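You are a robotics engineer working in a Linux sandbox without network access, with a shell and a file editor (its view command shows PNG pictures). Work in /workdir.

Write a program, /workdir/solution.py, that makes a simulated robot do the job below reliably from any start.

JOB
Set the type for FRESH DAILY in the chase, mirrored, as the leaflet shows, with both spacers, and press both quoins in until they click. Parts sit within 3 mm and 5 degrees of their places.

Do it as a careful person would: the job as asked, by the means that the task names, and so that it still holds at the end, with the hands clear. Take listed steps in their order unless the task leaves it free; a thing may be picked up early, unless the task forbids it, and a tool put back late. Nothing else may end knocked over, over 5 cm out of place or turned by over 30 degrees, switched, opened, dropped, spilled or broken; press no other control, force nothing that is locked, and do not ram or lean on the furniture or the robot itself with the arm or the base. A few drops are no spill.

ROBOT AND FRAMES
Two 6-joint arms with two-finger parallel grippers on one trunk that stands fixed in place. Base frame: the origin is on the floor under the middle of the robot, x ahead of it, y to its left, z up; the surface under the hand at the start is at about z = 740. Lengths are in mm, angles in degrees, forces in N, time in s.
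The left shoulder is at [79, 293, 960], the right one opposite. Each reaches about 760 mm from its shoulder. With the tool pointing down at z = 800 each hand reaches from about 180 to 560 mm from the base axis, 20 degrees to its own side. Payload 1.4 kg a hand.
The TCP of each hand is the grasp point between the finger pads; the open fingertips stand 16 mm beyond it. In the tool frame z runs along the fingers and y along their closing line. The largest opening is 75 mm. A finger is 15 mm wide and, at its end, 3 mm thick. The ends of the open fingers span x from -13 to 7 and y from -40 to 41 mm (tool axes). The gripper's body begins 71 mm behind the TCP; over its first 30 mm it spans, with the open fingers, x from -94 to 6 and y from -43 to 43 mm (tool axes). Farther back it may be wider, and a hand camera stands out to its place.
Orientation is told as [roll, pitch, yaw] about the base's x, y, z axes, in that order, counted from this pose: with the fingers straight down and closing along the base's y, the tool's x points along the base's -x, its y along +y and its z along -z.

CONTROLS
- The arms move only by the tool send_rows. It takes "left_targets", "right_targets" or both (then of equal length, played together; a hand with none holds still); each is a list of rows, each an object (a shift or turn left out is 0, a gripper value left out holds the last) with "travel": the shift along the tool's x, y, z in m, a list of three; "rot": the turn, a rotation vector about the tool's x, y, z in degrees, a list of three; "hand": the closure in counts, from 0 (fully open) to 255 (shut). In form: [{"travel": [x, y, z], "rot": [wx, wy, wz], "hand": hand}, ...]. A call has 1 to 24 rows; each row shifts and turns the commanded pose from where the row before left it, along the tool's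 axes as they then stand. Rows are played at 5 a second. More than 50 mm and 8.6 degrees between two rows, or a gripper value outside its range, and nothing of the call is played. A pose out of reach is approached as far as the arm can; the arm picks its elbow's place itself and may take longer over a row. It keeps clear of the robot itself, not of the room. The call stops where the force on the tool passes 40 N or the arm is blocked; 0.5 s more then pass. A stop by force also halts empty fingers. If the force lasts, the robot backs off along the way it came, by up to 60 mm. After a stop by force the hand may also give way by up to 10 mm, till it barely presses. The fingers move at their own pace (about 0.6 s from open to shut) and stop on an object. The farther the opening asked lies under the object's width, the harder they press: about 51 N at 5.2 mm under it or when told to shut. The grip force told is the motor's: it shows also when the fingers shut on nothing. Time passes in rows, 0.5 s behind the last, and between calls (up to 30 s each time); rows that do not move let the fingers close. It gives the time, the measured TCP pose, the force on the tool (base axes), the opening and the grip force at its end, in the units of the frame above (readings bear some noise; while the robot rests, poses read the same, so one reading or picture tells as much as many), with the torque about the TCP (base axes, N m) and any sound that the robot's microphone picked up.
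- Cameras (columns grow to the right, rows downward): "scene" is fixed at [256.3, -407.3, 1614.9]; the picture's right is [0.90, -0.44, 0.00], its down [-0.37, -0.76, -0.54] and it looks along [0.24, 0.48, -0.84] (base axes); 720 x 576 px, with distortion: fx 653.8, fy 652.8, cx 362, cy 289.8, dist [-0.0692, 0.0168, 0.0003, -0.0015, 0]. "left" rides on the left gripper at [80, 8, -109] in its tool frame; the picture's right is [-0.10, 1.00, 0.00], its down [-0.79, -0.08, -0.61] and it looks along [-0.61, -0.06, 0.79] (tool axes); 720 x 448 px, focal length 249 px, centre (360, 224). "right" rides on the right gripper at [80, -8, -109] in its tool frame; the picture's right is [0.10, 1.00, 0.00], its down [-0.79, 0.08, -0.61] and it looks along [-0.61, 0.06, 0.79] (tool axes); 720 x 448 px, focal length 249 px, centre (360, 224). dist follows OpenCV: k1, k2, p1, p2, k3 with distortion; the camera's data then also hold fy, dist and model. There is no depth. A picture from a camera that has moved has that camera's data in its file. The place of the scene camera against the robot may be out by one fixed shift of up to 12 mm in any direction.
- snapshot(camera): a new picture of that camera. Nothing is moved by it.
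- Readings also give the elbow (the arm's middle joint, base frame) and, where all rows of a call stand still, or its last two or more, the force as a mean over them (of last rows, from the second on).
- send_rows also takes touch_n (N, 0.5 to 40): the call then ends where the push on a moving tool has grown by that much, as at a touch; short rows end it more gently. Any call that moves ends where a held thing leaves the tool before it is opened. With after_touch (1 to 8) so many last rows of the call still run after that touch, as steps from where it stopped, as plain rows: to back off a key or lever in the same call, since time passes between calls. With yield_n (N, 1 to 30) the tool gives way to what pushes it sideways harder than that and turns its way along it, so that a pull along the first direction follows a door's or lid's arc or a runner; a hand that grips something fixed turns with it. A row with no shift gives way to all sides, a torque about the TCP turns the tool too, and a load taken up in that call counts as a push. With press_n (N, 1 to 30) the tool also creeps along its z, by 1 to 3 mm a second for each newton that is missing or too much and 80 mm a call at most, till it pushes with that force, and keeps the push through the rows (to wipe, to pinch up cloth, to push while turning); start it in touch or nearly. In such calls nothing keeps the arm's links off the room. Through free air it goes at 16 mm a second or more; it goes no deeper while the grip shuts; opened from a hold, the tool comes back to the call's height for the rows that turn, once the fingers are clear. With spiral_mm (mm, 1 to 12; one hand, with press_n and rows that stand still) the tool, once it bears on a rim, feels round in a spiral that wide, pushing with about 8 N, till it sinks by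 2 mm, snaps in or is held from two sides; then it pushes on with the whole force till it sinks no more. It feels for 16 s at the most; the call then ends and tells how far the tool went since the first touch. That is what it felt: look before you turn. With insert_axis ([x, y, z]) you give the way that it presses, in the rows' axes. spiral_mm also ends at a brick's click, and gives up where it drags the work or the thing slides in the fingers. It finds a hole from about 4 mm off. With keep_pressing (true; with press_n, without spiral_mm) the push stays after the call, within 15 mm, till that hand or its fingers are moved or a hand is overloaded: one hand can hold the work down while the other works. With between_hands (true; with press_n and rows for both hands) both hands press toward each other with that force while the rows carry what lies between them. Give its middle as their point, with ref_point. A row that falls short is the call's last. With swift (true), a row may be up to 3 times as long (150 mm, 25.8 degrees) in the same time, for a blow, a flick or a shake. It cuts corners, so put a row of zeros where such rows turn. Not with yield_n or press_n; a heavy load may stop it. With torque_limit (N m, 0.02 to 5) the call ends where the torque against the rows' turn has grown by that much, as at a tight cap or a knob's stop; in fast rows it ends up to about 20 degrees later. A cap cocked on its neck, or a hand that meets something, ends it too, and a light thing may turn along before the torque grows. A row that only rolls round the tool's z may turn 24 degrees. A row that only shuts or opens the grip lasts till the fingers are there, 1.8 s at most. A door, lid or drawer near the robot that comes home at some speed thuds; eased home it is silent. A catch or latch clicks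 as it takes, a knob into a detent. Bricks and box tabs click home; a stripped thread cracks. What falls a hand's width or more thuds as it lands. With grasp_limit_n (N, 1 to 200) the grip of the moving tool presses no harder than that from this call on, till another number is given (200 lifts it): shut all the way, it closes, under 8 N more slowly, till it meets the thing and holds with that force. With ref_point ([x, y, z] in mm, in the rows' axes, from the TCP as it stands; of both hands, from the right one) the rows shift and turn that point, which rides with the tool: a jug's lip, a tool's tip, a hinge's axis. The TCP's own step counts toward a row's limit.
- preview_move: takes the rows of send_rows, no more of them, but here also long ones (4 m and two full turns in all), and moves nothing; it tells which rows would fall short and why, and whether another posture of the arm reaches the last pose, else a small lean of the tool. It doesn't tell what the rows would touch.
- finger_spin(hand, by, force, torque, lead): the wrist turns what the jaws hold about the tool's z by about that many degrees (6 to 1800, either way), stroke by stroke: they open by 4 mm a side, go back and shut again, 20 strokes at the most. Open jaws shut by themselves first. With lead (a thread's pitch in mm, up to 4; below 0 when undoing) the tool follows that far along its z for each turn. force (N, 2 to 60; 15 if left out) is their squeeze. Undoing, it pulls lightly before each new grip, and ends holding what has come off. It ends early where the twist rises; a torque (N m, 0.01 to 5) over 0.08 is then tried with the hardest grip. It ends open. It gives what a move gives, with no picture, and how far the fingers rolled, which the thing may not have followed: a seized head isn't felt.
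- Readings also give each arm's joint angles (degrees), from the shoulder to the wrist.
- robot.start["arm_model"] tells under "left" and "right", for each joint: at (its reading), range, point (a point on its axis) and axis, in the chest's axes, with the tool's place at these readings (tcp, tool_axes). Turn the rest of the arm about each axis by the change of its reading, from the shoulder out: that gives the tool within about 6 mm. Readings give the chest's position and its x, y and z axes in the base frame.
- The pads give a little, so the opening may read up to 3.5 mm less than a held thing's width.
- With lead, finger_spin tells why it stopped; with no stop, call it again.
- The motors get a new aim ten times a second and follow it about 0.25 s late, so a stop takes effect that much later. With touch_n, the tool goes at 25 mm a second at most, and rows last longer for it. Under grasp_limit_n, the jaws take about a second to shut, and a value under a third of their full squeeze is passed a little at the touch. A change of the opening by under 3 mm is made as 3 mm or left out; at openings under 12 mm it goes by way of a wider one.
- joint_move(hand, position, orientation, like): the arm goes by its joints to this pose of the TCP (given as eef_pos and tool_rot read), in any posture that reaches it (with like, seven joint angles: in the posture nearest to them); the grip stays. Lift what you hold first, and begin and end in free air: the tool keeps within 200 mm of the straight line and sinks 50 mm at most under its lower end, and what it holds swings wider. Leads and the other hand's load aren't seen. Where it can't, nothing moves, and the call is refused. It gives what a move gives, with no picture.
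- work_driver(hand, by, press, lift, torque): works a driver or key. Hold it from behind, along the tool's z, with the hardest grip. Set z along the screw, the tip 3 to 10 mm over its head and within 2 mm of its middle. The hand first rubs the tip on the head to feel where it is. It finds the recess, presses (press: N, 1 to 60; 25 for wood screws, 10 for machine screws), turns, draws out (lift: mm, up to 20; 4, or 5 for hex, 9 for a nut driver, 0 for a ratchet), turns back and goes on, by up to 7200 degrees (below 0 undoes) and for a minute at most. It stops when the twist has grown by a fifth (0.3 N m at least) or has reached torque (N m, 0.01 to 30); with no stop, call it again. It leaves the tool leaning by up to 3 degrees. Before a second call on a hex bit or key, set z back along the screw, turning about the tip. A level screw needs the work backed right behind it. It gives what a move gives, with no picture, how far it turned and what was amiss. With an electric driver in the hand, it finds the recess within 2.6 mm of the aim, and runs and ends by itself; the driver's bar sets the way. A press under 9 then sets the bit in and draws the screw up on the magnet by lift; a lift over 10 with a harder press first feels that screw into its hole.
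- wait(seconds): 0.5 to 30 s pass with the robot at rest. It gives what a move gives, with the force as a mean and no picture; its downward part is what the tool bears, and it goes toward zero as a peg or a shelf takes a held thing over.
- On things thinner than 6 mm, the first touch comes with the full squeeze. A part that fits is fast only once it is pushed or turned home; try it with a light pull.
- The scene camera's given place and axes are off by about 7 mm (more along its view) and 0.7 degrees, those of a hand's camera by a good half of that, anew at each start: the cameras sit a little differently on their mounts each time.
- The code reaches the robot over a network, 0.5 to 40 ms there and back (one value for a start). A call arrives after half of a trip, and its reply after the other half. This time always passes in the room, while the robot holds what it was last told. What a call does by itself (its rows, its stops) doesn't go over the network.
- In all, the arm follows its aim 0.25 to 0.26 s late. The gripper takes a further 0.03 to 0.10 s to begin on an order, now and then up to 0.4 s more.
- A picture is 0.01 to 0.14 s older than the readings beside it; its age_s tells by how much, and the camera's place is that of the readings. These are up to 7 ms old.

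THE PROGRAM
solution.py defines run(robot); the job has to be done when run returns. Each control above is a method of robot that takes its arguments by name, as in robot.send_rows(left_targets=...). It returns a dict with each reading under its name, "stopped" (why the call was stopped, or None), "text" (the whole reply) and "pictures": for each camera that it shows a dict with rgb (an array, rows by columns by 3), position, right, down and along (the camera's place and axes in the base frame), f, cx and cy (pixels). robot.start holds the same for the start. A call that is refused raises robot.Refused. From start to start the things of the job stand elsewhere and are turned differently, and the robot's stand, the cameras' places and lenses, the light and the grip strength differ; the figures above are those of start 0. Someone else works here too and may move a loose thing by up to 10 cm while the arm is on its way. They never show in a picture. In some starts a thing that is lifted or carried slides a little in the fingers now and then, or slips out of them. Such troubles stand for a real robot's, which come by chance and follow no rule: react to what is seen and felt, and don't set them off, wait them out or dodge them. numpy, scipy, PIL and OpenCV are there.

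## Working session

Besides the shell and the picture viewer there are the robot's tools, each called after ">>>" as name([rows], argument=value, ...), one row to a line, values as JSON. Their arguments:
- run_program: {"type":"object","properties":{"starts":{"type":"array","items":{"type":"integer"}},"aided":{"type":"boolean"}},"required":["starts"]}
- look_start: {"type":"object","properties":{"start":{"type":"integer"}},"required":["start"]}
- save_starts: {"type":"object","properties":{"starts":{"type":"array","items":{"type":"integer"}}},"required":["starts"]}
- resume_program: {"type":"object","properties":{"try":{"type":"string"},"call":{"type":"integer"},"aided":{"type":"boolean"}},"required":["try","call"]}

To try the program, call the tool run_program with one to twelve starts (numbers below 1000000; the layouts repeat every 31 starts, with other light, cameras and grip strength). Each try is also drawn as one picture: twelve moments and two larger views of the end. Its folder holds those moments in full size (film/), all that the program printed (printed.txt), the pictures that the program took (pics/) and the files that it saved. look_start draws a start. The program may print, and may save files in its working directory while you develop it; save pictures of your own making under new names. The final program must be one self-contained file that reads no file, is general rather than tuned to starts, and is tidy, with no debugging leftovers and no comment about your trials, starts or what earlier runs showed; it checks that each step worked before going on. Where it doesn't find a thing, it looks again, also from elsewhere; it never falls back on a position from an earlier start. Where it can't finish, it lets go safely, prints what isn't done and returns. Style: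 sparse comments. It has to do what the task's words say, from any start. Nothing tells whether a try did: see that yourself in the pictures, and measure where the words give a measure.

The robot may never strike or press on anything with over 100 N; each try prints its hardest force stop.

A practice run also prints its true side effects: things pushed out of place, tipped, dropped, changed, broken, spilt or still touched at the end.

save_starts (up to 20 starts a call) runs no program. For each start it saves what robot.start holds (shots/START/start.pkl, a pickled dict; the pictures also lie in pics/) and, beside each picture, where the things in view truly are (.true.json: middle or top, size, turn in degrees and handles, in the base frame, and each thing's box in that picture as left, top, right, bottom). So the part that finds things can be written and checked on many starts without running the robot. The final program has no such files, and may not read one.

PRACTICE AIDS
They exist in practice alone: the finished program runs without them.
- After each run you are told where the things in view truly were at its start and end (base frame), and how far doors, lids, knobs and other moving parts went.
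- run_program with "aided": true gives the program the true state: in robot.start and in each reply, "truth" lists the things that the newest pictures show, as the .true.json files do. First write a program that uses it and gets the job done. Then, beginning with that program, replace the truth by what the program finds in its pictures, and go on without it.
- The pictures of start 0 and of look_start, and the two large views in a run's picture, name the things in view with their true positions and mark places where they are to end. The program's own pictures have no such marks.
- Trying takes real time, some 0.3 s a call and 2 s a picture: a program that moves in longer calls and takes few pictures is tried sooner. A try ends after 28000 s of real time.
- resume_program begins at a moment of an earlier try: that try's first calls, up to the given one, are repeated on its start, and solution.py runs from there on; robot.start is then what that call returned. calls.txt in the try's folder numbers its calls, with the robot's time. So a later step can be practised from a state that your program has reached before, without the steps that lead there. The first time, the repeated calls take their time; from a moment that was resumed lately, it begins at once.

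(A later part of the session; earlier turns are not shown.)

```bash
cd /workdir && cat src/50_arm.py src/60_scene.py
```

```text
# ---------------------------------------------------------------- arms

class Mishap(Exception):
    """A step went wrong in a way that calls for a fresh look."""


# By joint, in degrees: the lead that overcomes friction, its growth with reach, and what a kick needs on top.
FRICTION = np.array([0.46, 0.95, 1.1, 1.25, 1.15, 0.95])
FRICTION_BY_REACH = np.array([-0.29, 1.18, 0, 0, 0, 0])
KICK = np.array([0.55, 0.8, 0.2, 0.25, 0.35, 0.3])
KICK_GAIN = np.array([0.45, 0.52, 0.45, 0.35, 0.37, 0.39])
LEAST_SCATTER = np.array([0.15, 0.1, 0.25, 0.08, 0.05, 0.05])
MOST_SCATTER = np.array([0.22, 0.28, 0.35, 0.22, 0.12, 0.15])
JOINT_STIFFNESS = np.array([80, 80, 80, 10, 10, 10]) * 1000 * np.radians(1) ** 2  # N mm a square degree
JOINT_SETS = np.array(list(itertools.product((0, 1), repeat=6)))[1:]
ROW_SHIFT, ROW_TURN, ROWS = 48.0, 8.4, 24


class Arm:
    """One soft arm: offsets its joints' friction and learns from pictures where its hand truly is."""

    def __init__(self, robot, name):
        self.robot, self.name, self.side = robot, name, SIDE[name]
        self.neutral, self.friction, self.urge = np.array([0, -0.1, -0.15, 0, -0.1, 0]), FRICTION.copy(), np.zeros(6)
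        self.errors, self.doubt = np.zeros(9), np.diag([2.0] * 6 + [8.0] * 3) ** 2
        self.residue = np.eye(4)
        self.held = self.grip = None
        self.clicks = 0
        self.read(robot.start)
        picture = robot.start["pictures"][name]
        self.balance = colour_balance(picture["rgb"])
        view, hand = View(picture), Thing("hand", self.pose, hand_shape(self.opening))
        view.info = stiffness([2.2, 2.2, 5, 0.22, 0.22, 0.22], view.pose[:3, :3])
        adjust([view], [hand], reaches=(14, 10, 6, 4, 2.5, 1.5))
        self.mount = inv(hand.pose) @ view.pose
        self.anchor()

    def read(self, reply):
        self.reply = reply
        self.q = np.delete(reply[self.name + "_joint angles"], 2)
        self.opening = reply[self.name + "_grip_width"]
        self.listen(reply)

    def listen(self, reply):
        """Count the quoins that are heard to click home, less those that are heard to spring out."""
        sounds = " ".join(re.findall("heard:(.*)", reply["text"]))
        self.clicks += len(re.findall("snap|click", sounds)) - sounds.count("pop")

    def pose_at(self, q):
        return shift(*self.errors[6:]) @ forward(self.side, q + self.errors[:6]) @ self.residue

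    @property
    def pose(self):
        return self.pose_at(self.q)

    def joints(self, pose):
        q, slack = inverse(self.side, shift(*-self.errors[6:]) @ pose @ inv(self.residue))
        return q - self.errors[:6], slack

    def strain(self, poses):
        """A cost for poses near the limits of the arm, infinite beyond them."""
        q, slack = self.joints(poses)
        room = np.minimum(q - JOINT_RANGE[0], JOINT_RANGE[1] - q).min(-1)
        possible = (slack > 5) & (room > 5) & (self.side * poses[:, 1, 3] > -230)
        gap, near = np.full(len(poses), 99.0), possible & (poses[:, 0, 3] < 360)
        gap[near] = plate_gap(forward(self.side, q[near]))
        cost = 6 * ramp(slack, 45, 5) ** 2 + 14 * ramp(slack, 24, 5) + 3 * ramp(room, 20, 5) + 6 * ramp(gap, 30, 8) ** 2
        return np.where(possible & (gap > 8), cost + abs(q[:, 5]) / 150 + abs(q[:, 4] - 90) / 60, np.inf)

    def slopes(self, pivot):
        q = self.q + self.errors[:6]
        return jacobian(self.side, q, self.residue @ inv(self.pose) @ pivot)

    def picture(self):
        reply = self.robot.snapshot(camera=self.name)
        self.listen(reply)
        view = View(reply["pictures"][self.name], self.balance)
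        view.pose = self.pose @ self.mount
        view.riders = [Thing("hand", self.pose, hand_shape(self.opening))]
        if self.held:
            self.held.pose = self.pose @ self.grip
            view.riders.append(self.held)
        return view

    def locate(self, view, learn=False):
        """Take the hand's true pose from a view that has been fitted to the scene."""
        true = view.pose @ inv(self.mount)
        self.residue = np.eye(4)
        if learn:
            H = np.c_[self.slopes(self.pose), np.eye(6, 3)]
            gain = self.doubt @ H.T @ inv(H @ self.doubt @ H.T + np.diag([4, 4, 2, 1, 1, 1]) ** 2)
            self.errors = self.errors + gain @ between(self.pose, true)
            self.doubt += np.diag([0.1] * 6 + [0.5] * 3) ** 2 - gain @ H @ self.doubt
        self.residue = inv(self.pose) @ true

    def play(self, commands, **row):
        rows = []
        for command in commands:
            a, b = forward(self.side, self.command), forward(self.side, command)
            step = between(a, b)
            count = 1 + int(max(norm(step[:3]) / ROW_SHIFT, norm(step[3:]) / ROW_TURN))
            for i in range(count):
                axes = blend(a, b, i / count)[:3, :3] / count
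                rows.append(dict(row, travel=(step[:3] @ axes / 1000).tolist(), rot=(step[3:] @ axes).tolist()))
            self.command = command
        for i in range(0, len(rows), ROWS):
            self.read(self.robot.send_rows(**{self.name + "_targets": rows[i:i + ROWS]}))
            reason = self.reply["stopped"] or "out of reach" in self.reply["text"] and "a pose was out of reach"
            if reason:
                self.anchor()
                raise Mishap(reason)

    def anchor(self):
        """Set the commanded pose afresh, as rows only tell changes of it."""
        self.command = self.q + self.neutral
        pose = forward(self.side, self.command) @ DOWN
        angles = Rotation.from_matrix(pose[:3, :3]).as_euler("xyz", degrees=True)
        try:
            self.read(self.robot.joint_move(hand=self.name, position=pose[:3, 3].tolist(), orientation=angles.tolist()))
        except self.robot.Refused:
            self.command = self.q

    def lead(self, way):
        return self.neutral + np.sign(way) * (self.friction + FRICTION_BY_REACH * np.sin(np.radians(self.q[1])))

    def learn(self, way, shortfall):
        shortfall = np.clip(shortfall, -0.8, 0.8) * (way != 0)
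        self.neutral = np.clip(self.neutral + 0.2 * shortfall, -0.9, 0.9)
        self.friction = np.clip(self.friction + 0.06 * np.sign(way) * shortfall, 0.6 * FRICTION, 1.4 * FRICTION)

    def follow(self, path, learn=True):
        """Go through these joint angles, each joint's command leading it by its friction."""
        at, way, commands = self.q, np.zeros(6), []
        for q in np.clip(path, JOINT_RANGE[0] + 2, JOINT_RANGE[1] - 2):
            moves = abs(q - at) > 0.2
            way, at = np.where(moves, q - at, way), np.where(moves, q, at)
            commands.append(q + self.lead(way))
        self.urge = np.zeros(6)
        self.play([self.q + 0.7 * (commands[0] - path[0]), *commands, commands[-1]])
        self.learn(way * learn, path[-1] - self.q)

    def line(self, a, b, pace=35.0):
        step = between(a, b)
        count = 1 + int(max(norm(step[:3]) / pace, norm(step[3:]) / 7))
        return [self.joints(blend(a, b, (i + 1) / count))[0] for i in range(count)]

    def go(self, pose, pace=15.0):
        self.follow(self.line(self.pose, pose, pace))

    def jog(self, change):
        """Turn joints by a little; one that is to turn less than it would slip gets a short kick."""
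        start, way, small = self.q, np.sign(change), abs(change) < 0.5
        urge = np.maximum(way * self.urge, 0)
        rest = start + change + self.lead(way * ~small) + 0.6 * way * urge * ~small
        kick = start + self.lead(way) + way * (KICK + urge) + change / KICK_GAIN
        self.play([start + self.neutral, np.where(small, kick, rest), rest])
        stuck = way * (self.q - start) < 0.35 * abs(change)
        self.urge = way * np.where(stuck, np.minimum(urge + np.minimum(abs(change) + 0.1, 0.4), 2), 0.4 * urge)

    def push(self, force, way=np.zeros(3)):
        """Go on by the way and push with the fingertips, bearing down enough to keep them from rising; then ease off."""
        slopes = self.slopes(self.pose @ TIP)[:3]
        rise = slopes @ (slopes[2] / JOINT_STIFFNESS)
        force = force - max(0, rise @ force / rise[2]) * UP
        give = force @ slopes / JOINT_STIFFNESS + self.joints(shift(*way) @ self.pose)[0] - self.q
        start = self.q + self.lead(give * (abs(give) > 0.2))
        shares = np.linspace(0, 1, 3 + int(norm(force) / 3 + norm(way) / 5))
        try:
            self.play([start + share * give for share in (*shares, 1)])
        except Mishap as mishap:
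            if "blocked" not in str(mishap):
                raise
        self.play([self.q + self.neutral])

    def trim(self, pivot, target, weights):
        """Bring a frame that rides with the hand nearer to the target, by the joints that do it most surely."""
        slopes = (weights @ self.slopes(pivot)) * JOINT_SETS[:, None]
        error = weights @ between(pivot, target)
        normal = np.swapaxes(slopes, 1, 2) @ slopes
        changes = np.linalg.solve(normal + 0.05 * np.eye(6), (error @ slopes)[..., None])
        scatter = np.minimum(LEAST_SCATTER + 0.35 * abs(changes[..., 0]), MOST_SCATTER)
        costs = norm((slopes @ changes)[..., 0] - error) ** 2 + (np.einsum("sjj->sj", normal) * scatter ** 2).sum(1)
        self.jog(changes[costs.argmin(), :, 0])

    def set_opening(self, width):
        self.play([self.q + self.neutral])
        self.play([self.command], hand=int(round(255 * np.clip(1 - width / 75, 0, 1))))
# ---------------------------------------------------------------- what is known of the table

LEAFLET_LEAN = 28.0


def mismatch(thing, pose):
    """Distance and angle between a thing and a pose, whichever way round it fits best."""
    steps = np.array([between(thing.pose @ S, pose) for S in thing.shape.symmetries])
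    return norm(steps[0, :3]), norm(steps[:, 3:]).min()


def sole(part):
    """Points round the bottom of a part."""
    rest = rest_of(part.pose)
    a, b, c = abs(rest[:3, :3]) @ part.shape.half
    ring = np.array([(a, b, -c), (-a, b, -c), (-a, -b, -c), (a, -b, -c)])
    return carry(part.pose @ inv(rest), np.linspace(ring, np.roll(ring, 1, 0), 10, endpoint=False).reshape(-1, 3))


def heel(kind, pose):
    """The height of the highest point of a part's bottom."""
    return sole(Thing(kind, pose))[:, 2].max()


def settled(part, floor):
    """The pose in which a part comes to lie flat."""
    R = levelled(part.pose)[:3, :3]
    return frame(R, (*sole(part).mean(0)[:2], floor + abs(R[2]) @ part.shape.half))


def agreement(things):
    return (sum(t.seen * t.support for t in things) + 2) / (sum(t.seen for t in things) + 4)


class Scene:
    def __init__(self):
        self.chase = None
        self.loose, self.placed, self.lost, self.walls = [], [], [], []
        self.bare = np.zeros(CELLS.shape[:2], bool)

    @property
    def forme(self):
        return [self.chase, *self.placed] if self.chase else []

    @property
    def things(self):
        return self.forme + self.loose

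    def in_view(self, view, share=0.7):
        return [t for t in self.loose if view.sharpness(t.place) > 0.35 and view.sees(t.corners()).mean() >= share]

    def align(self, view, groups, radius):
        """Roughly lay the groups of things over the picture by moving the view."""
        matches = [(*best_shift(view, group, self.things, radius), 1 + 2 * (self.chase in group)) for group in groups]
        matches = [match for match in matches if match[2] > 0.15]
        if not matches:
            return
        shifts, points, scores, weights = map(np.array, zip(*matches))
        targets, prior = view.project(points) + shifts, view.pose
        info = stiffness([radius / 4] * 3 + [radius / 16] * 3)
        for scale in np.geomspace(radius, 4, 8):
            miss, *nudged = view.project(points + 0.01 * np.eye(4, 3, -1)[:, None]) - targets
            slope = np.moveaxis(nudged - miss, 0, -1) * -100
            A = np.concatenate([slope, np.radians(np.cross((points - view.place)[:, None], slope))], -1).reshape(-1, 6)
            weight = np.repeat(scores * weights / (1 + (norm(miss) / scale) ** 2) ** 2, 2)
            gradient = A.T @ (weight * miss.ravel()) + info @ between(prior, view.pose)
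            view.pose = moved(view.pose, -np.linalg.solve(A.T @ (weight[:, None] * A) + info, gradient))

    def fit(self, view, play):
        """Fit the view, and the loose things within their play; tells how well the picture bears that out."""
        loose = self.in_view(view)
        before = [t.pose for t in loose]
        for thing in loose:
            thing.info = stiffness([play, play, 0.01, 0.01, 0.01, 3])
        view.info = stiffness([5, 5, 5, 2, 2, 2])
        adjust([view], loose + self.forme, self.loose)
        for thing, pose in zip(loose, before):
            if thing.support < 0.35:
                thing.pose = pose
        return agreement(loose + self.forme)

    def guesses(self, view, radius):
        """Sets the view to one likely pose after another."""
        prior, forme = view.pose, [self.forme] * bool(self.chase)
        loose = [[t] for t in sorted(self.in_view(view), key=lambda t: -view.sharpness(t.place))]
        for groups, rise in ((loose + forme, 0), (forme, 0), (loose[:3], 0), ([], 0), (forme or loose, 7), (forme or loose, -7)):
            view.pose = shift(z=rise) @ prior
            self.align(view, groups, radius)
            yield view.pose

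    def register(self, view, radius):
        before, trials = [t.pose for t in self.loose], []
        for _ in self.guesses(view, radius):
            trials.append((self.fit(view, 2), view.pose))
            for thing, pose in zip(self.loose, before):
                thing.pose = pose
            if trials[-1][0] > 0.68:
                break
        view.pose = max(trials, key=lambda trial: trial[0])[1]
        self.fit(view, 2)

    def look(self, arm, radius=30):
        """Take a picture, find out where the hand is, and bring the list of things up to date."""
        view = arm.picture()
        self.register(view, radius)
        if not any(t.support > 0.4 for t in self.in_view(view) + self.forme):
            view.pose = arm.pose @ arm.mount
            self.merge(view)
            self.fit(view, 30)
        if not self.chase:
            self.note_chase(view)
        self.merge(view)
        self.fit(view, 2)
        arm.locate(view, learn=sum(t.seen * (t.support > 0.4) for t in self.in_view(view) + self.forme) > 100)
        for quoin in (t for t in self.in_view(view, 1) if t.kind == "quoin" and t.support > 0.4):
            quoin.boss += boss_evidence(view, quoin, RESTS[0]) - boss_evidence(view, quoin, RESTS[3])
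            if quoin.boss < 0:
                quoin.pose, quoin.boss = quoin.pose @ shift(z=-BOSS) @ turn("x", 180), -quoin.boss
        near = norm(CELLS - view.place) < 2.6 * (view.place[2] - TABLE)
        self.bare |= near & view.sees(CELLS) & (view.shows(CELLS, BARE) > 0.5)
        return view

    def overlap(self, part):
        """How far a part cuts into the others beyond what measuring explains. The long spacer gives way to all."""
        others = [t for t in self.forme if t is not part and t.kind != "long spacer"]
        return max(0, -1 - clearance(sole(part) + 5 * UP, others))

    def refit(self, view, part, before):
        """Search round about for a part in the chase that may have been pushed."""
        home, offsets, fits = self.chase.pose @ part.slot.pose, (0, -6, 6, -12, 12), []
        if part.kind == "long spacer":
            guesses = [home @ shift(x) @ turn("z", 0.8 * yaw) for x in offsets for yaw in offsets]
        else:
            guesses = [home @ shift(x, y) for x in offsets[:3] for y in offsets if part.kind != "short spacer"]
        for part.pose, part.info in [(before, None), (home, None), *((pose, LEVEL) for pose in (part.pose, *guesses))]:
            adjust([view], [part], [t for t in self.things if t is not part], (1.5,) if part.info is None else (8, 4, 2.5, 1.5))
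            surprise = 0.1 * ramp(max(mismatch(part, before)), 1, 4) + 0.12 * self.overlap(part)
            fits.append((agreement([part]) - surprise, part.pose, part.support, part.seen))
        _, part.pose, part.support, part.seen = max(fits, key=lambda fit: fit[0])

    def measure_forme(self, view):
        """Find where the parts in the chase now lie; one that is not found lying flat counts as lost."""
        before = {part: part.pose for part in self.placed}
        for part in self.placed:
            part.info = stiffness([1.5, 1.5, 0.02, 0.02, 0.02, 2])
        view.info = stiffness([2, 2, 2, 1, 1, 1])
        adjust([view], self.forme, self.loose)
        for part in sorted(self.placed, key=lambda t: t.kind == "long spacer"):
            if part.seen > 12 and part.support < 0.5 or self.overlap(part):
                self.refit(view, part, before[part])
            hemmed_in = part.kind == "short spacer" and len(self.placed) > 2
            if part.seen > 25 and part.support < 0.3 and not hemmed_in:
                self.placed.remove(part)
                self.lost.append(part)

    def relief(self, things):
        """The height of whatever lies on the table, by the millimetre; very high where there is no table."""
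        heights = np.full(int(CELL) * np.array(CELLS.shape[1::-1]), TABLE + 300, np.float32)
        table = CELLS[cv2.morphologyEx(np.uint8(self.bare), cv2.MORPH_OPEN, np.ones((3, 3))) > 0]
        bed = carry(self.chase.pose, CORNERS * (*CHASE_IN, BED))
        for points in [table, self.chase.corners(), bed] + [t.corners() for t in things + self.walls if t is not self.chase]:
            paint(heights, points[:, :2] - CELLS[0, 0, :2], points[:, 2].max())
        return cv2.erode(heights, np.ones((5, 5)))

    def on_chase(self, thing):
        return (abs(carry(inv(self.chase.pose), sole(thing))[:, :2]) < np.add(CHASE_IN, 8)).all(1).any()

    def note_chase(self, view):
        chase = find_chase(view)
        if chase:
            yaw = (heading(chase.pose[:3, 0]) + 90) % 180 - 90
            place = view.ground(view.project(chase.place), TABLE)
            self.chase = Thing("chase", shift(*place) @ turn("z", yaw))
            self.chase.info = LEVEL
            self.fit(view, 5)

    def merge(self, view):
        """Add the parts that are new or are read better now, and strike out those that have gone."""
        gone = [t for t in self.in_view(view, 1) if t.support < 0.25 and t.seen > 15]
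        for new in find_parts(view, self.forme):
            ray = unit(new.place - view.place)
            apart = {t: norm((np.eye(3) - 0.8 * (t.kind == new.kind) * np.outer(ray, ray)) @ (t.place - new.place)) for t in self.loose}
            old = min(apart, key=apart.get, default=None)
            if old and apart[old] < 15:
                same = old.kind == new.kind and (mismatch(old, new.pose)[1] < 15 or old.kind == "quoin"
                                                 and mismatch(old, new.pose @ turn("x", 180))[1] < 15)
                tipped = not old.flat or old.kind in TYPE_CASE and old.pose[2, 2] < 0.5
                better = new.clarity * new.score ** 3 > old.clarity * old.score ** 3 and not tipped
                if same and better:
                    old.clarity, old.score = new.clarity, new.score
                if old not in gone and (same or not better):
                    continue
                self.loose.remove(old)
            self.loose.append(new)
        self.lost += gone
        self.loose = [t for t in self.loose if t not in gone]

    def track(self, arm):
        """Take a picture after a small move and find out where the hand is."""
        view, trials = arm.picture(), []
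        setting = arm.held and norm(self.chase.place - arm.held.place) < 130
        things = self.forme + ([] if setting else self.in_view(view, 0.25))
        for _ in itertools.chain([view.pose], self.guesses(view, 24)):
            view.info = stiffness([2.5, 2.5, 2.5, 0.6, 0.6, 0.6])
            adjust([view], things, self.loose, (7, 4, 2.5, 1.5))
            trials.append((agreement(things), view.pose))
            if trials[-1][0] > 0.6:
                break
        else:
            view.pose = max(trials, key=lambda trial: trial[0])[1]
            adjust([view], things, self.loose, (2.5, 1.5))
        if agreement(things) > 0.35:
            arm.locate(view)
        elif arm.held and not setting:
            view.pose = arm.pose @ arm.mount
        else:
            raise Mishap("the picture does not show what it should")
        return view

    def note_leaflet(self):
        """Put a leaning wall where the bare table ends behind the chase."""
        bare = cv2.morphologyEx(np.uint8(self.bare), cv2.MORPH_OPEN, np.ones((3, 3))) > 0
        ends = CELLS[len(bare) - 1 - bare[::-1].argmax(0), np.arange(bare.shape[1])][bare.any(0)]
        guesses = self.chase.pose @ shift(np.arange(90, 230, 4)[:, None]) @ turn("z", np.arange(-24, 25, 2))
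        local = carry(inv(guesses.reshape(-1, 4, 4)), ends)
        close = ramp(abs(local[..., 0]), 14, 4) * (abs(local[..., 1]) < 300)
        best = close.sum(1).argmax()
        span = local[best, close[best] > 0, 1]
        if len(span) > 8:
            middle, half = span.max() - 215, np.array([40, 245, 170])
            pose = guesses.reshape(-1, 4, 4)[best] @ shift(y=middle) @ turn("y", LEAFLET_LEAN) @ shift(half[0], 0, half[2])
            self.walls = [Thing("leaflet", pose, bar_shape(half, BRIGHT))]

    def free_spots(self, part, anchors):
        """For each anchor, a place near it with room for the part and the fingers."""
        things = [t for t in self.things if t is not part] + self.walls
        table = self.bare | (clearance(CELLS[:, :, None] + 3 * UP, self.things + [part]) < 20)
        table = cv2.morphologyEx(np.uint8(table), cv2.MORPH_CLOSE, np.ones((3, 3)))
        free = np.pad(table & (clearance(CELLS[:, :, None] + 3 * UP, things) > 3), 1)
        room = cv2.distanceTransform(free, cv2.DIST_L2, 5)[1:-1, 1:-1] * CELL - 5 - norm(part.shape.half[:2])
        merit = np.where(room > 5, 6 * np.minimum(room, 35), -np.inf)
        best = {np.argmax(merit - norm(CELLS[..., :2] - anchor[:2])) for anchor in anchors}
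        return [CELLS.reshape(-1, 3)[i] for i in sorted(best) if room.flat[i] > 5]
```

```bash
cd /workdir && cat src/10_geom.py src/20_shapes.py
```

```text
"""Sets FRESH DAILY in the chase and locks it with the two quoins.

Lengths are in mm, angles in degrees, poses are 4 x 4 matrices in the base frame.
"""
import collections
import functools
import itertools
import re

import cv2
import numpy as np
from scipy.spatial.transform import Rotation

TABLE = 740.0
UP = np.array([0.0, 0.0, 1.0])


# ---------------------------------------------------------------- poses

def turn(axis, degrees):
    a = np.radians(degrees)
    i, j = {"x": (1, 2), "y": (2, 0), "z": (0, 1)}[axis]
    T = np.zeros(np.shape(a) + (4, 4)) + np.eye(4)
    T[..., i, i] = T[..., j, j] = np.cos(a)
    T[..., j, i], T[..., i, j] = np.sin(a), -np.sin(a)
    return T


def shift(x=0.0, y=0.0, z=0.0):
    p = np.stack(np.broadcast_arrays(x, y, z), -1)
    T = np.zeros(p.shape[:-1] + (4, 4)) + np.eye(4)
    T[..., :3, 3] = p
    return T


def frame(R, p):
    T = shift(*p)
    T[:3, :3] = R
    return T


inv = np.linalg.inv


def norm(v):
    return np.linalg.norm(v, axis=-1)


def unit(v):
    return v / np.maximum(norm(v), 1e-9)[..., None]


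def ramp(x, zero, one):
    return np.clip((x - zero) / (one - zero), 0, 1)


def carry(T, points):
    return points @ np.swapaxes(T[..., :3, :3], -1, -2) + T[..., None, :3, 3]


def moved(T, step):
    """T shifted by step[:3] and turned about its own origin by step[3:], in base axes."""
    return frame(Rotation.from_rotvec(step[3:], degrees=True).as_matrix() @ T[:3, :3], T[:3, 3] + step[:3])


def between(A, B):
    """The step that takes A to B."""
    return np.r_[B[:3, 3] - A[:3, 3], Rotation.from_matrix(B[:3, :3] @ A[:3, :3].T).as_rotvec(degrees=True)]


def blend(A, B, t):
    return moved(A, t * between(A, B))


def heading(v):
    return np.degrees(np.arctan2(v[..., 1], v[..., 0]))


def stiffness(sigmas, axes=np.eye(3), pivot=np.zeros(3)):
    """Information matrix of a pose that is known to these sigmas along the axes, at the pivot."""
    M = np.kron(np.eye(2), axes.T)
    M[:3, 3:] = axes.T @ np.radians(np.cross(np.eye(3), pivot).T)
    M /= np.array(sigmas, float)[:, None]
    return M.T @ M


# ---------------------------------------------------------------- arm kinematics

SIDE = {"left": 1.0, "right": -1.0}
DOWN = np.diag([-1.0, 1.0, -1.0, 1.0])
UPPER_ARM, FOREARM, FOREARM_BEND, WRIST_DROP, SHOULDER_OUT = 264.0, 252.24, 13.76, 74.0, 20.0
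WRIST_TO_TCP = np.array([44.0, 0.0, 166.3])
JOINT_RANGE = np.array([[-148, -88, 2, -88, 2, -118], [173, 118, 175, 88, 178, 118]], float)


def shoulder(side):
    return np.array([60.0, 300.0 * side, 960.0])


def forward(side, q):
    return (shift(*shoulder(side)) @ turn("z", -side * q[..., 0]) @ shift(x=SHOULDER_OUT)
            @ turn("y", q[..., 1]) @ shift(z=UPPER_ARM)
            @ turn("y", q[..., 2] - FOREARM_BEND) @ shift(z=FOREARM)
            @ turn("y", q[..., 3] + FOREARM_BEND - 180) @ shift(z=-WRIST_DROP)
            @ turn("x", side * (q[..., 4] - 90)) @ turn("z", side * q[..., 5]) @ DOWN @ shift(*WRIST_TO_TCP))


def inverse(side, T):
    """Joint angles for tool poses, and how much farther the arm could stretch."""
    wrist = T[..., :3, 3] - T[..., :3, :3] @ WRIST_TO_TCP - shoulder(side)
    azimuth = heading(wrist)
    local = turn("z", -azimuth) @ T
    pitch = np.arctan2(-local[..., 0, 2], -local[..., 2, 2])
    swing = np.degrees(np.arcsin(np.clip(local[..., 1, 2], -1, 1)))
    roll = heading((turn("x", -swing) @ turn("y", -np.degrees(pitch)) @ local @ DOWN)[..., :3, 0])
    out = norm(wrist[..., :2]) - SHOULDER_OUT + WRIST_DROP * np.sin(pitch)
    up = wrist[..., 2] + WRIST_DROP * np.cos(pitch)
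    span = np.hypot(out, up)
    bend = np.arccos(np.clip((span ** 2 - UPPER_ARM ** 2 - FOREARM ** 2) / (2 * UPPER_ARM * FOREARM), -1, 1))
    lift = np.degrees(np.arctan2(out, up) - np.arctan2(FOREARM * np.sin(bend), UPPER_ARM + FOREARM * np.cos(bend)))
    elbow = np.degrees(bend) + FOREARM_BEND
    q = [-side * azimuth, lift, elbow, np.degrees(pitch) + 180 - lift - elbow, 90 + side * swing, side * roll]
    return np.stack(q, -1), UPPER_ARM + FOREARM - span


def jacobian(side, q, tool=np.eye(4)):
    """Step of a frame that rides with the tool for one degree of each joint."""
    poses = forward(side, q + np.vstack([np.zeros(6), 0.01 * np.eye(6)])) @ tool
    return np.array([between(poses[0], T) for T in poses[1:]]).T * 100


# ---------------------------------------------------------------- shapes

MATERIALS = WOOD, RED, DARK, BRIGHT, BRASS, BARE = range(6)
CORNERS = np.array(list(itertools.product((1, -1), repeat=3)))


def planes_of(lo, hi):
    return np.c_[np.vstack([np.eye(3), -np.eye(3)]), np.r_[-np.array(hi), lo]]


class Shape:
    """Edge samples to match with pictures, and convex solids that hide what lies behind them."""

    def __init__(self, half=(0, 0, 0), symmetries=()):
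        self.half = np.array(half, float)
        self.symmetries = [np.eye(4)] + [turn(axis, 180) for axis in symmetries]
        self.points, self.tangents = np.zeros((0, 3)), np.zeros((0, 3))
        self.normals, self.across = np.zeros((0, 2, 3)), np.zeros((0, 2, 3))
        self.material, self.weights = np.zeros(0, int), np.zeros((0, 3))
        self.solids = np.zeros((0, 6, 4))

    def add_samples(self, points, **values):
        """across leads over the two faces at an edge; weights are for the first, the second or both in view."""
        for name, value in dict(values, points=points).items():
            old = getattr(self, name)
            setattr(self, name, np.concatenate([old, np.broadcast_to(value, (len(points),) + old.shape[1:])]))

    def add_edge(self, a, b, normals, across, material, weights):
        a, b = np.array(a, float), np.array(b, float)
        length = norm(b - a)
        count = max(1, int((length - 1) / 2.5))
        along = length / 2 + (np.arange(count) - (count - 1) / 2) * 2.5
        self.add_samples(a + along[:, None] * unit(b - a), tangents=unit(b - a), normals=normals,
                         across=across, material=material, weights=weights)

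    def add_solid(self, planes):
        self.solids = np.concatenate([self.solids, [planes]])

    def add_box(self, lo, hi, material, crease, bevel):
        self.add_solid(planes_of(lo, hi))
        ends, axes = np.array([lo + bevel, hi - bevel]), np.eye(3)
        size = ends[1] - ends[0]
        for (i, j), si, sj in itertools.product(((0, 1), (0, 2), (1, 2)), (0, 1), (0, 1)):
            edge = ends.copy()
            edge[:, i], edge[:, j] = ends[si, i], ends[sj, j]
            n, m = axes[i] * (2 * si - 1), axes[j] * (2 * sj - 1)
            self.add_edge(*edge, (n, m), (-m * size[j], -n * size[i]), material, (1, 1, crease))
        return self


def arc(x, y, rx, ry, start, end):
    return [(x + rx * np.cos(a), y + ry * np.sin(a)) for a in np.radians(np.linspace(start, end, 25))]


def stem(x):
    return [(x, -15), (x, 15)]


# Each letter's block width and the middle lines of its strokes, as seen on the block (mirrored).
TYPE_CASE = {
    "F": (22, [stem(6.5), [(9, 12.5), (-9, 12.5)], [(9, 0), (-6, 0)]]),
    "R": (26, [stem(8.5), [(11, 12.5), *arc(-1, 6.25, 7.5, 6.25, 90, 270), (11, 0)], [(0, 0), (-9.5, -14)]]),
    "E": (24, [stem(7.5), [(10, 12.5), (-10, 12.5)], [(10, 0), (-7, 0)], [(10, -12.5), (-10, -12.5)]]),
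    "S": (24, [arc(0, 6.25, 7.5, 6.25, 170, -90), arc(0, -6.25, 7.5, 6.25, 90, 350)]),
    "H": (28, [stem(9.5), stem(-9.5), [(12, 0), (-12, 0)]]),
    "D": (27, [stem(9), [(11.5, 12.5), *arc(3, 0, 12, 12.5, 90, 270), (11.5, -12.5)]]),
    "A": (30, [[(0, 14.3), (11, -14.3)], [(0, 14.3), (-11, -14.3)], [(7, -5), (-7, -5)]]),
    "I": (15, [stem(0)]),
    "L": (22, [stem(6.5), [(9, -12.5), (-9, -12.5)]]),
    "Y": (30, [[(0, 0), (0, -15)], [(0, -1), (11.3, 14.3)], [(0, -1), (-11.3, 14.3)]]),
    "P": (26, [stem(8.5), [(11, 12.5), *arc(-1, 5.5, 7.5, 7, 90, 270), (11, -1.5)]]),
    "T": (26, [stem(0), [(11, 12.5), (-11, 12.5)]]),
}
FACE, RELIEF = 13.8, 3.25


def glyph_picture(strokes):
    """The glyph at 10 pixels a millimetre; columns run along the block's x and rows along its y."""
    picture = np.zeros((481, 481), np.uint8)
    for stroke in strokes:
        line = np.array(stroke, float)[:, ::-1] * [0.983, -0.983]
        steps = unit(np.diff(line, axis=0))
        side = unit(np.vstack([steps, steps[-1:]]) + np.vstack([steps[:1], steps]))[:, ::-1] * [2.33, -2.33]
        outline = np.vstack([line + side, (line - side)[::-1]])
        cv2.fillPoly(picture, [np.int32(np.round((outline + 24) * 160))], 1, shift=4)
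    return picture


def letter_shape(name):
    width, strokes = TYPE_CASE[name]
    shape = Shape((18, width / 2, FACE), "z" if name in "SHI" else "")
    shape.add_box(-shape.half, shape.half - RELIEF * UP, WOOD, 0.7, 0.13)
    shape.glyph = glyph_picture(strokes)
    for contour in cv2.findContours(shape.glyph, cv2.RETR_LIST, cv2.CHAIN_APPROX_NONE)[0]:
        line = np.c_[contour[:, 0] / 10 - 24, np.full(len(contour), FACE)]
        ahead, behind = unit(np.roll(line, -10, 0) - line), unit(line - np.roll(line, 10, 0))
        keep = np.flatnonzero((ahead * behind).sum(1) > 0.93)[::16]
        tangents = unit(ahead + behind)[keep]
        outward = np.cross(UP, tangents)
        for sign in (1, -1):
            face = np.broadcast_to(sign * UP, outward.shape)
            shape.add_samples(line[keep] - (sign < 0) * RELIEF * UP, tangents=tangents,
                              normals=np.stack([face, outward], 1), across=np.stack([-outward, -face], 1) * 5,
                              material=RED, weights=(1, 0.5, 0) if sign > 0 else (0, 0.7, 0))
    return shape


def bar_shape(half, material, bevel=0.08):
    shape = Shape(half, "xyz")
    return shape.add_box(-shape.half, shape.half, material, 0.6, bevel)


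BOSS = 1.5


def quoin_shape():
    shape = Shape((19, 9, 12), "z")
    return shape.add_box(-shape.half, shape.half - BOSS * UP, BRIGHT, 1, 0.08)


BED, RIM = 8.0, 18.0
CHASE_OUT, CHASE_IN = (62.2, 95.4), (46.33, 79.45)
END_NOTCH, SIDE_NOTCH = (9.6, 85.9), (51.9, -45.8, -61.0)
CHASE_AND_LUGS = [(CORNERS + UP) * half for half in ((*CHASE_OUT, RIM / 2), (13, 119, 2))]


def chase_shape():
    (a, b), (c, d), (e, f), (g, h, k) = CHASE_OUT, CHASE_IN, END_NOTCH, SIDE_NOTCH
    shape = Shape((a, b, RIM))
    walls = [(0, f, b), (e, d, b), (c, h, b), (g, -b, b), (c, -b, k), (0, -b, -d)]
    for (x, y0, y1), s in itertools.product(walls, (1, -1)):
        shape.add_solid(planes_of((min(s * x, s * a), y0, 0), (max(s * x, s * a), y1, RIM)))
    inner = [(e, f), (e, d), (c, d), (c, h), (g, h), (g, k), (c, k), (c, -d)]
    inner += [(-x, y) for x, y in reversed(inner)]
    for outline in ([(a, b), (-a, b), (-a, -b), (a, -b)], inner):
        for p, q in zip(outline, outline[1:] + outline[:1]):
            out = np.cross(unit(np.r_[np.subtract(q, p), 0]), UP)
            shape.add_edge((*p, RIM), (*q, RIM), (UP, out), (-10 * out, -10 * UP), DARK,
                           (1, 0, 0.2 if outline is inner else 0.8))
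            if outline is inner:
                shape.add_edge((*p, BED), (*q, BED), (-UP, out), (-10 * out, 10 * UP), DARK, (0, 0.8, 0))
    return shape


SHAPES = {name: letter_shape(name) for name in TYPE_CASE}
SHAPES.update({"long spacer": bar_shape((9, 65.5, 6.45), BRASS), "short spacer": bar_shape((51, 7, 6.45), DARK, 0.16),
               "quoin": quoin_shape(), "chase": chase_shape()})

# Sections of a finger in tool axes: z, x of its front and back, y of its pad and outside from the opening.
FINGER = np.array([[16, 5.5, -5.4, 0, 2.7], [4, 5.5, -16.5, 0, 4.9], [-6, 5.6, -25.4, 0.5, 6.5],
                   [-13, 6.2, -31.4, 0.9, 7.6], [-29, 6, -45.6, 1.8, 14.7], [-44, 6, -60.2, 3, 21],
                   [-58, 6, -78, 3.5, 27]])


def hand_shape(opening):
    shape = Shape()
    shape.add_solid(planes_of((-94, -48, -190), (7, 48, -58)))
    for side in (1, -1):
        z, front, back, pad, outside = FINGER.T
        pad, outside = side * (opening / 2 + pad), side * (opening / 2 + outside)
        rails = [np.c_[front, pad, z], np.c_[front, outside, z], np.c_[back, outside, z], np.c_[back, pad, z]]
        for i in range(len(FINGER) - 1):
            ring = np.array([rail[i] for rail in rails])
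            runs = np.array([rail[i + 1] for rail in rails]) - ring
            sides = np.roll(ring, -1, 0) - ring
            normals = unit(side * np.cross(runs, sides))
            shape.add_solid(np.vstack([np.c_[normals, -(normals * ring).sum(1)], (0, 0, 1, -z[i]), (0, 0, -1, z[i + 1])]))
            for k in (1, 3)[:5 - i]:
                shape.add_edge(ring[k], ring[k] + runs[k], normals[[k - 1, k]], (-sides[k - 1], sides[k]), DARK, (1, 1, 0))
            if i == 0:
                for k in (0, 3):
                    shape.add_edge(ring[k], ring[k] + sides[k], (normals[k], UP), (runs[k], -normals[k]), DARK, (1, 0, 0))
    return shape


@functools.cache
def hand_points(width, spare):
    """Points all over a hand whose fingers move between the width and that much more."""
    points = []
    for z in (16, 14, 12, 9, 6, 2, -3, -9, -16, -25, -35, -46, -58):
        front, back, pad, outside = (np.interp(-z, -FINGER[:, 0], column) for column in FINGER.T[1:])
        for x, y in itertools.product(np.linspace(front, back, 3 if z > 10 else 5), (pad, outside + spare / 2)):
            points += [(x, width / 2 + y, z), (x, -width / 2 - y, z)]
    return np.vstack([points, HAND_BODY, HAND_TIPS])


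TIP = shift(z=16.0)
CAMERA_BOX = np.array(list(itertools.product((-14, 14), (-22, 0, 22), (3, -26)))) @ turn("y", -37.6)[:3, :3].T + (80, 0, -109)
HAND_TIPS = np.vstack([CAMERA_BOX, CORNERS * (45, 45, 60) + (-44, 0, -170), [(-94, 43, -71), (-94, -43, -71)]])
HAND_BODY = np.array(list(itertools.product((-94, 7), range(-48, 49, 16), (-71, -100))))
PLATE_EDGE = np.array([146.0, 861.0])  # x and z of the front edge of the plate that carries the arms


def plate_gap(poses):
    """How much nearer to its own plate the robot would let the hand come."""
    gaps = []
    for points, margin in ((CAMERA_BOX, 1), (HAND_BODY[abs(HAND_BODY[:, 1]) % 48 == 0], 30)):
        beyond = carry(poses, points)[..., ::2] - PLATE_EDGE
        gaps.append((norm(np.maximum(beyond, 0)) + np.minimum(beyond.max(-1), 0)).min(-1) - margin)
    return np.minimum(*gaps)


def clearance(points, things):
    """The least distance of each cloud of points from the things; below zero where it cuts into one."""
    least = np.full(points.shape[:-2], 99.0)
    flat = points.reshape(-1, 3).astype(np.float32)
    for thing in things:
        local = carry(inv(thing.pose).astype(np.float32), flat)
        near = np.flatnonzero((abs(local) < thing.shape.half + 30).all(1))
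        for planes in thing.shape.solids:
            gaps = (planes[:, :3] @ local[near].T + planes[:, 3:]).max(0)
            np.minimum.at(least.reshape(-1), near // points.shape[-2], gaps)
    return least


class Thing:
    """A shape at a pose. With info set, a fit may move it against that stiffness."""

    def __init__(self, kind, pose, shape=None):
        self.kind, self.pose, self.shape = kind, pose, shape or SHAPES[kind]
        self.info = None
        self.slot, self.failures = None, []
        self.support = self.seen = self.score = self.clarity = self.boss = 0.0

    @property
    def place(self):
        return self.pose[:3, 3]

    @property
    def bottom(self):
        return self.place[2] - abs(self.pose[2, :3]) @ self.shape.half

    @property
    def flat(self):
        return abs(self.pose[2, :3]).max() > 0.9999

    @property
    def sure(self):
        return self.score > (0.7 if self.kind in TYPE_CASE else 0.55)

    def corners(self):
        return carry(self.pose, CORNERS * self.shape.half)

    def solids(self):
        return self.shape.solids @ inv(self.pose)
```

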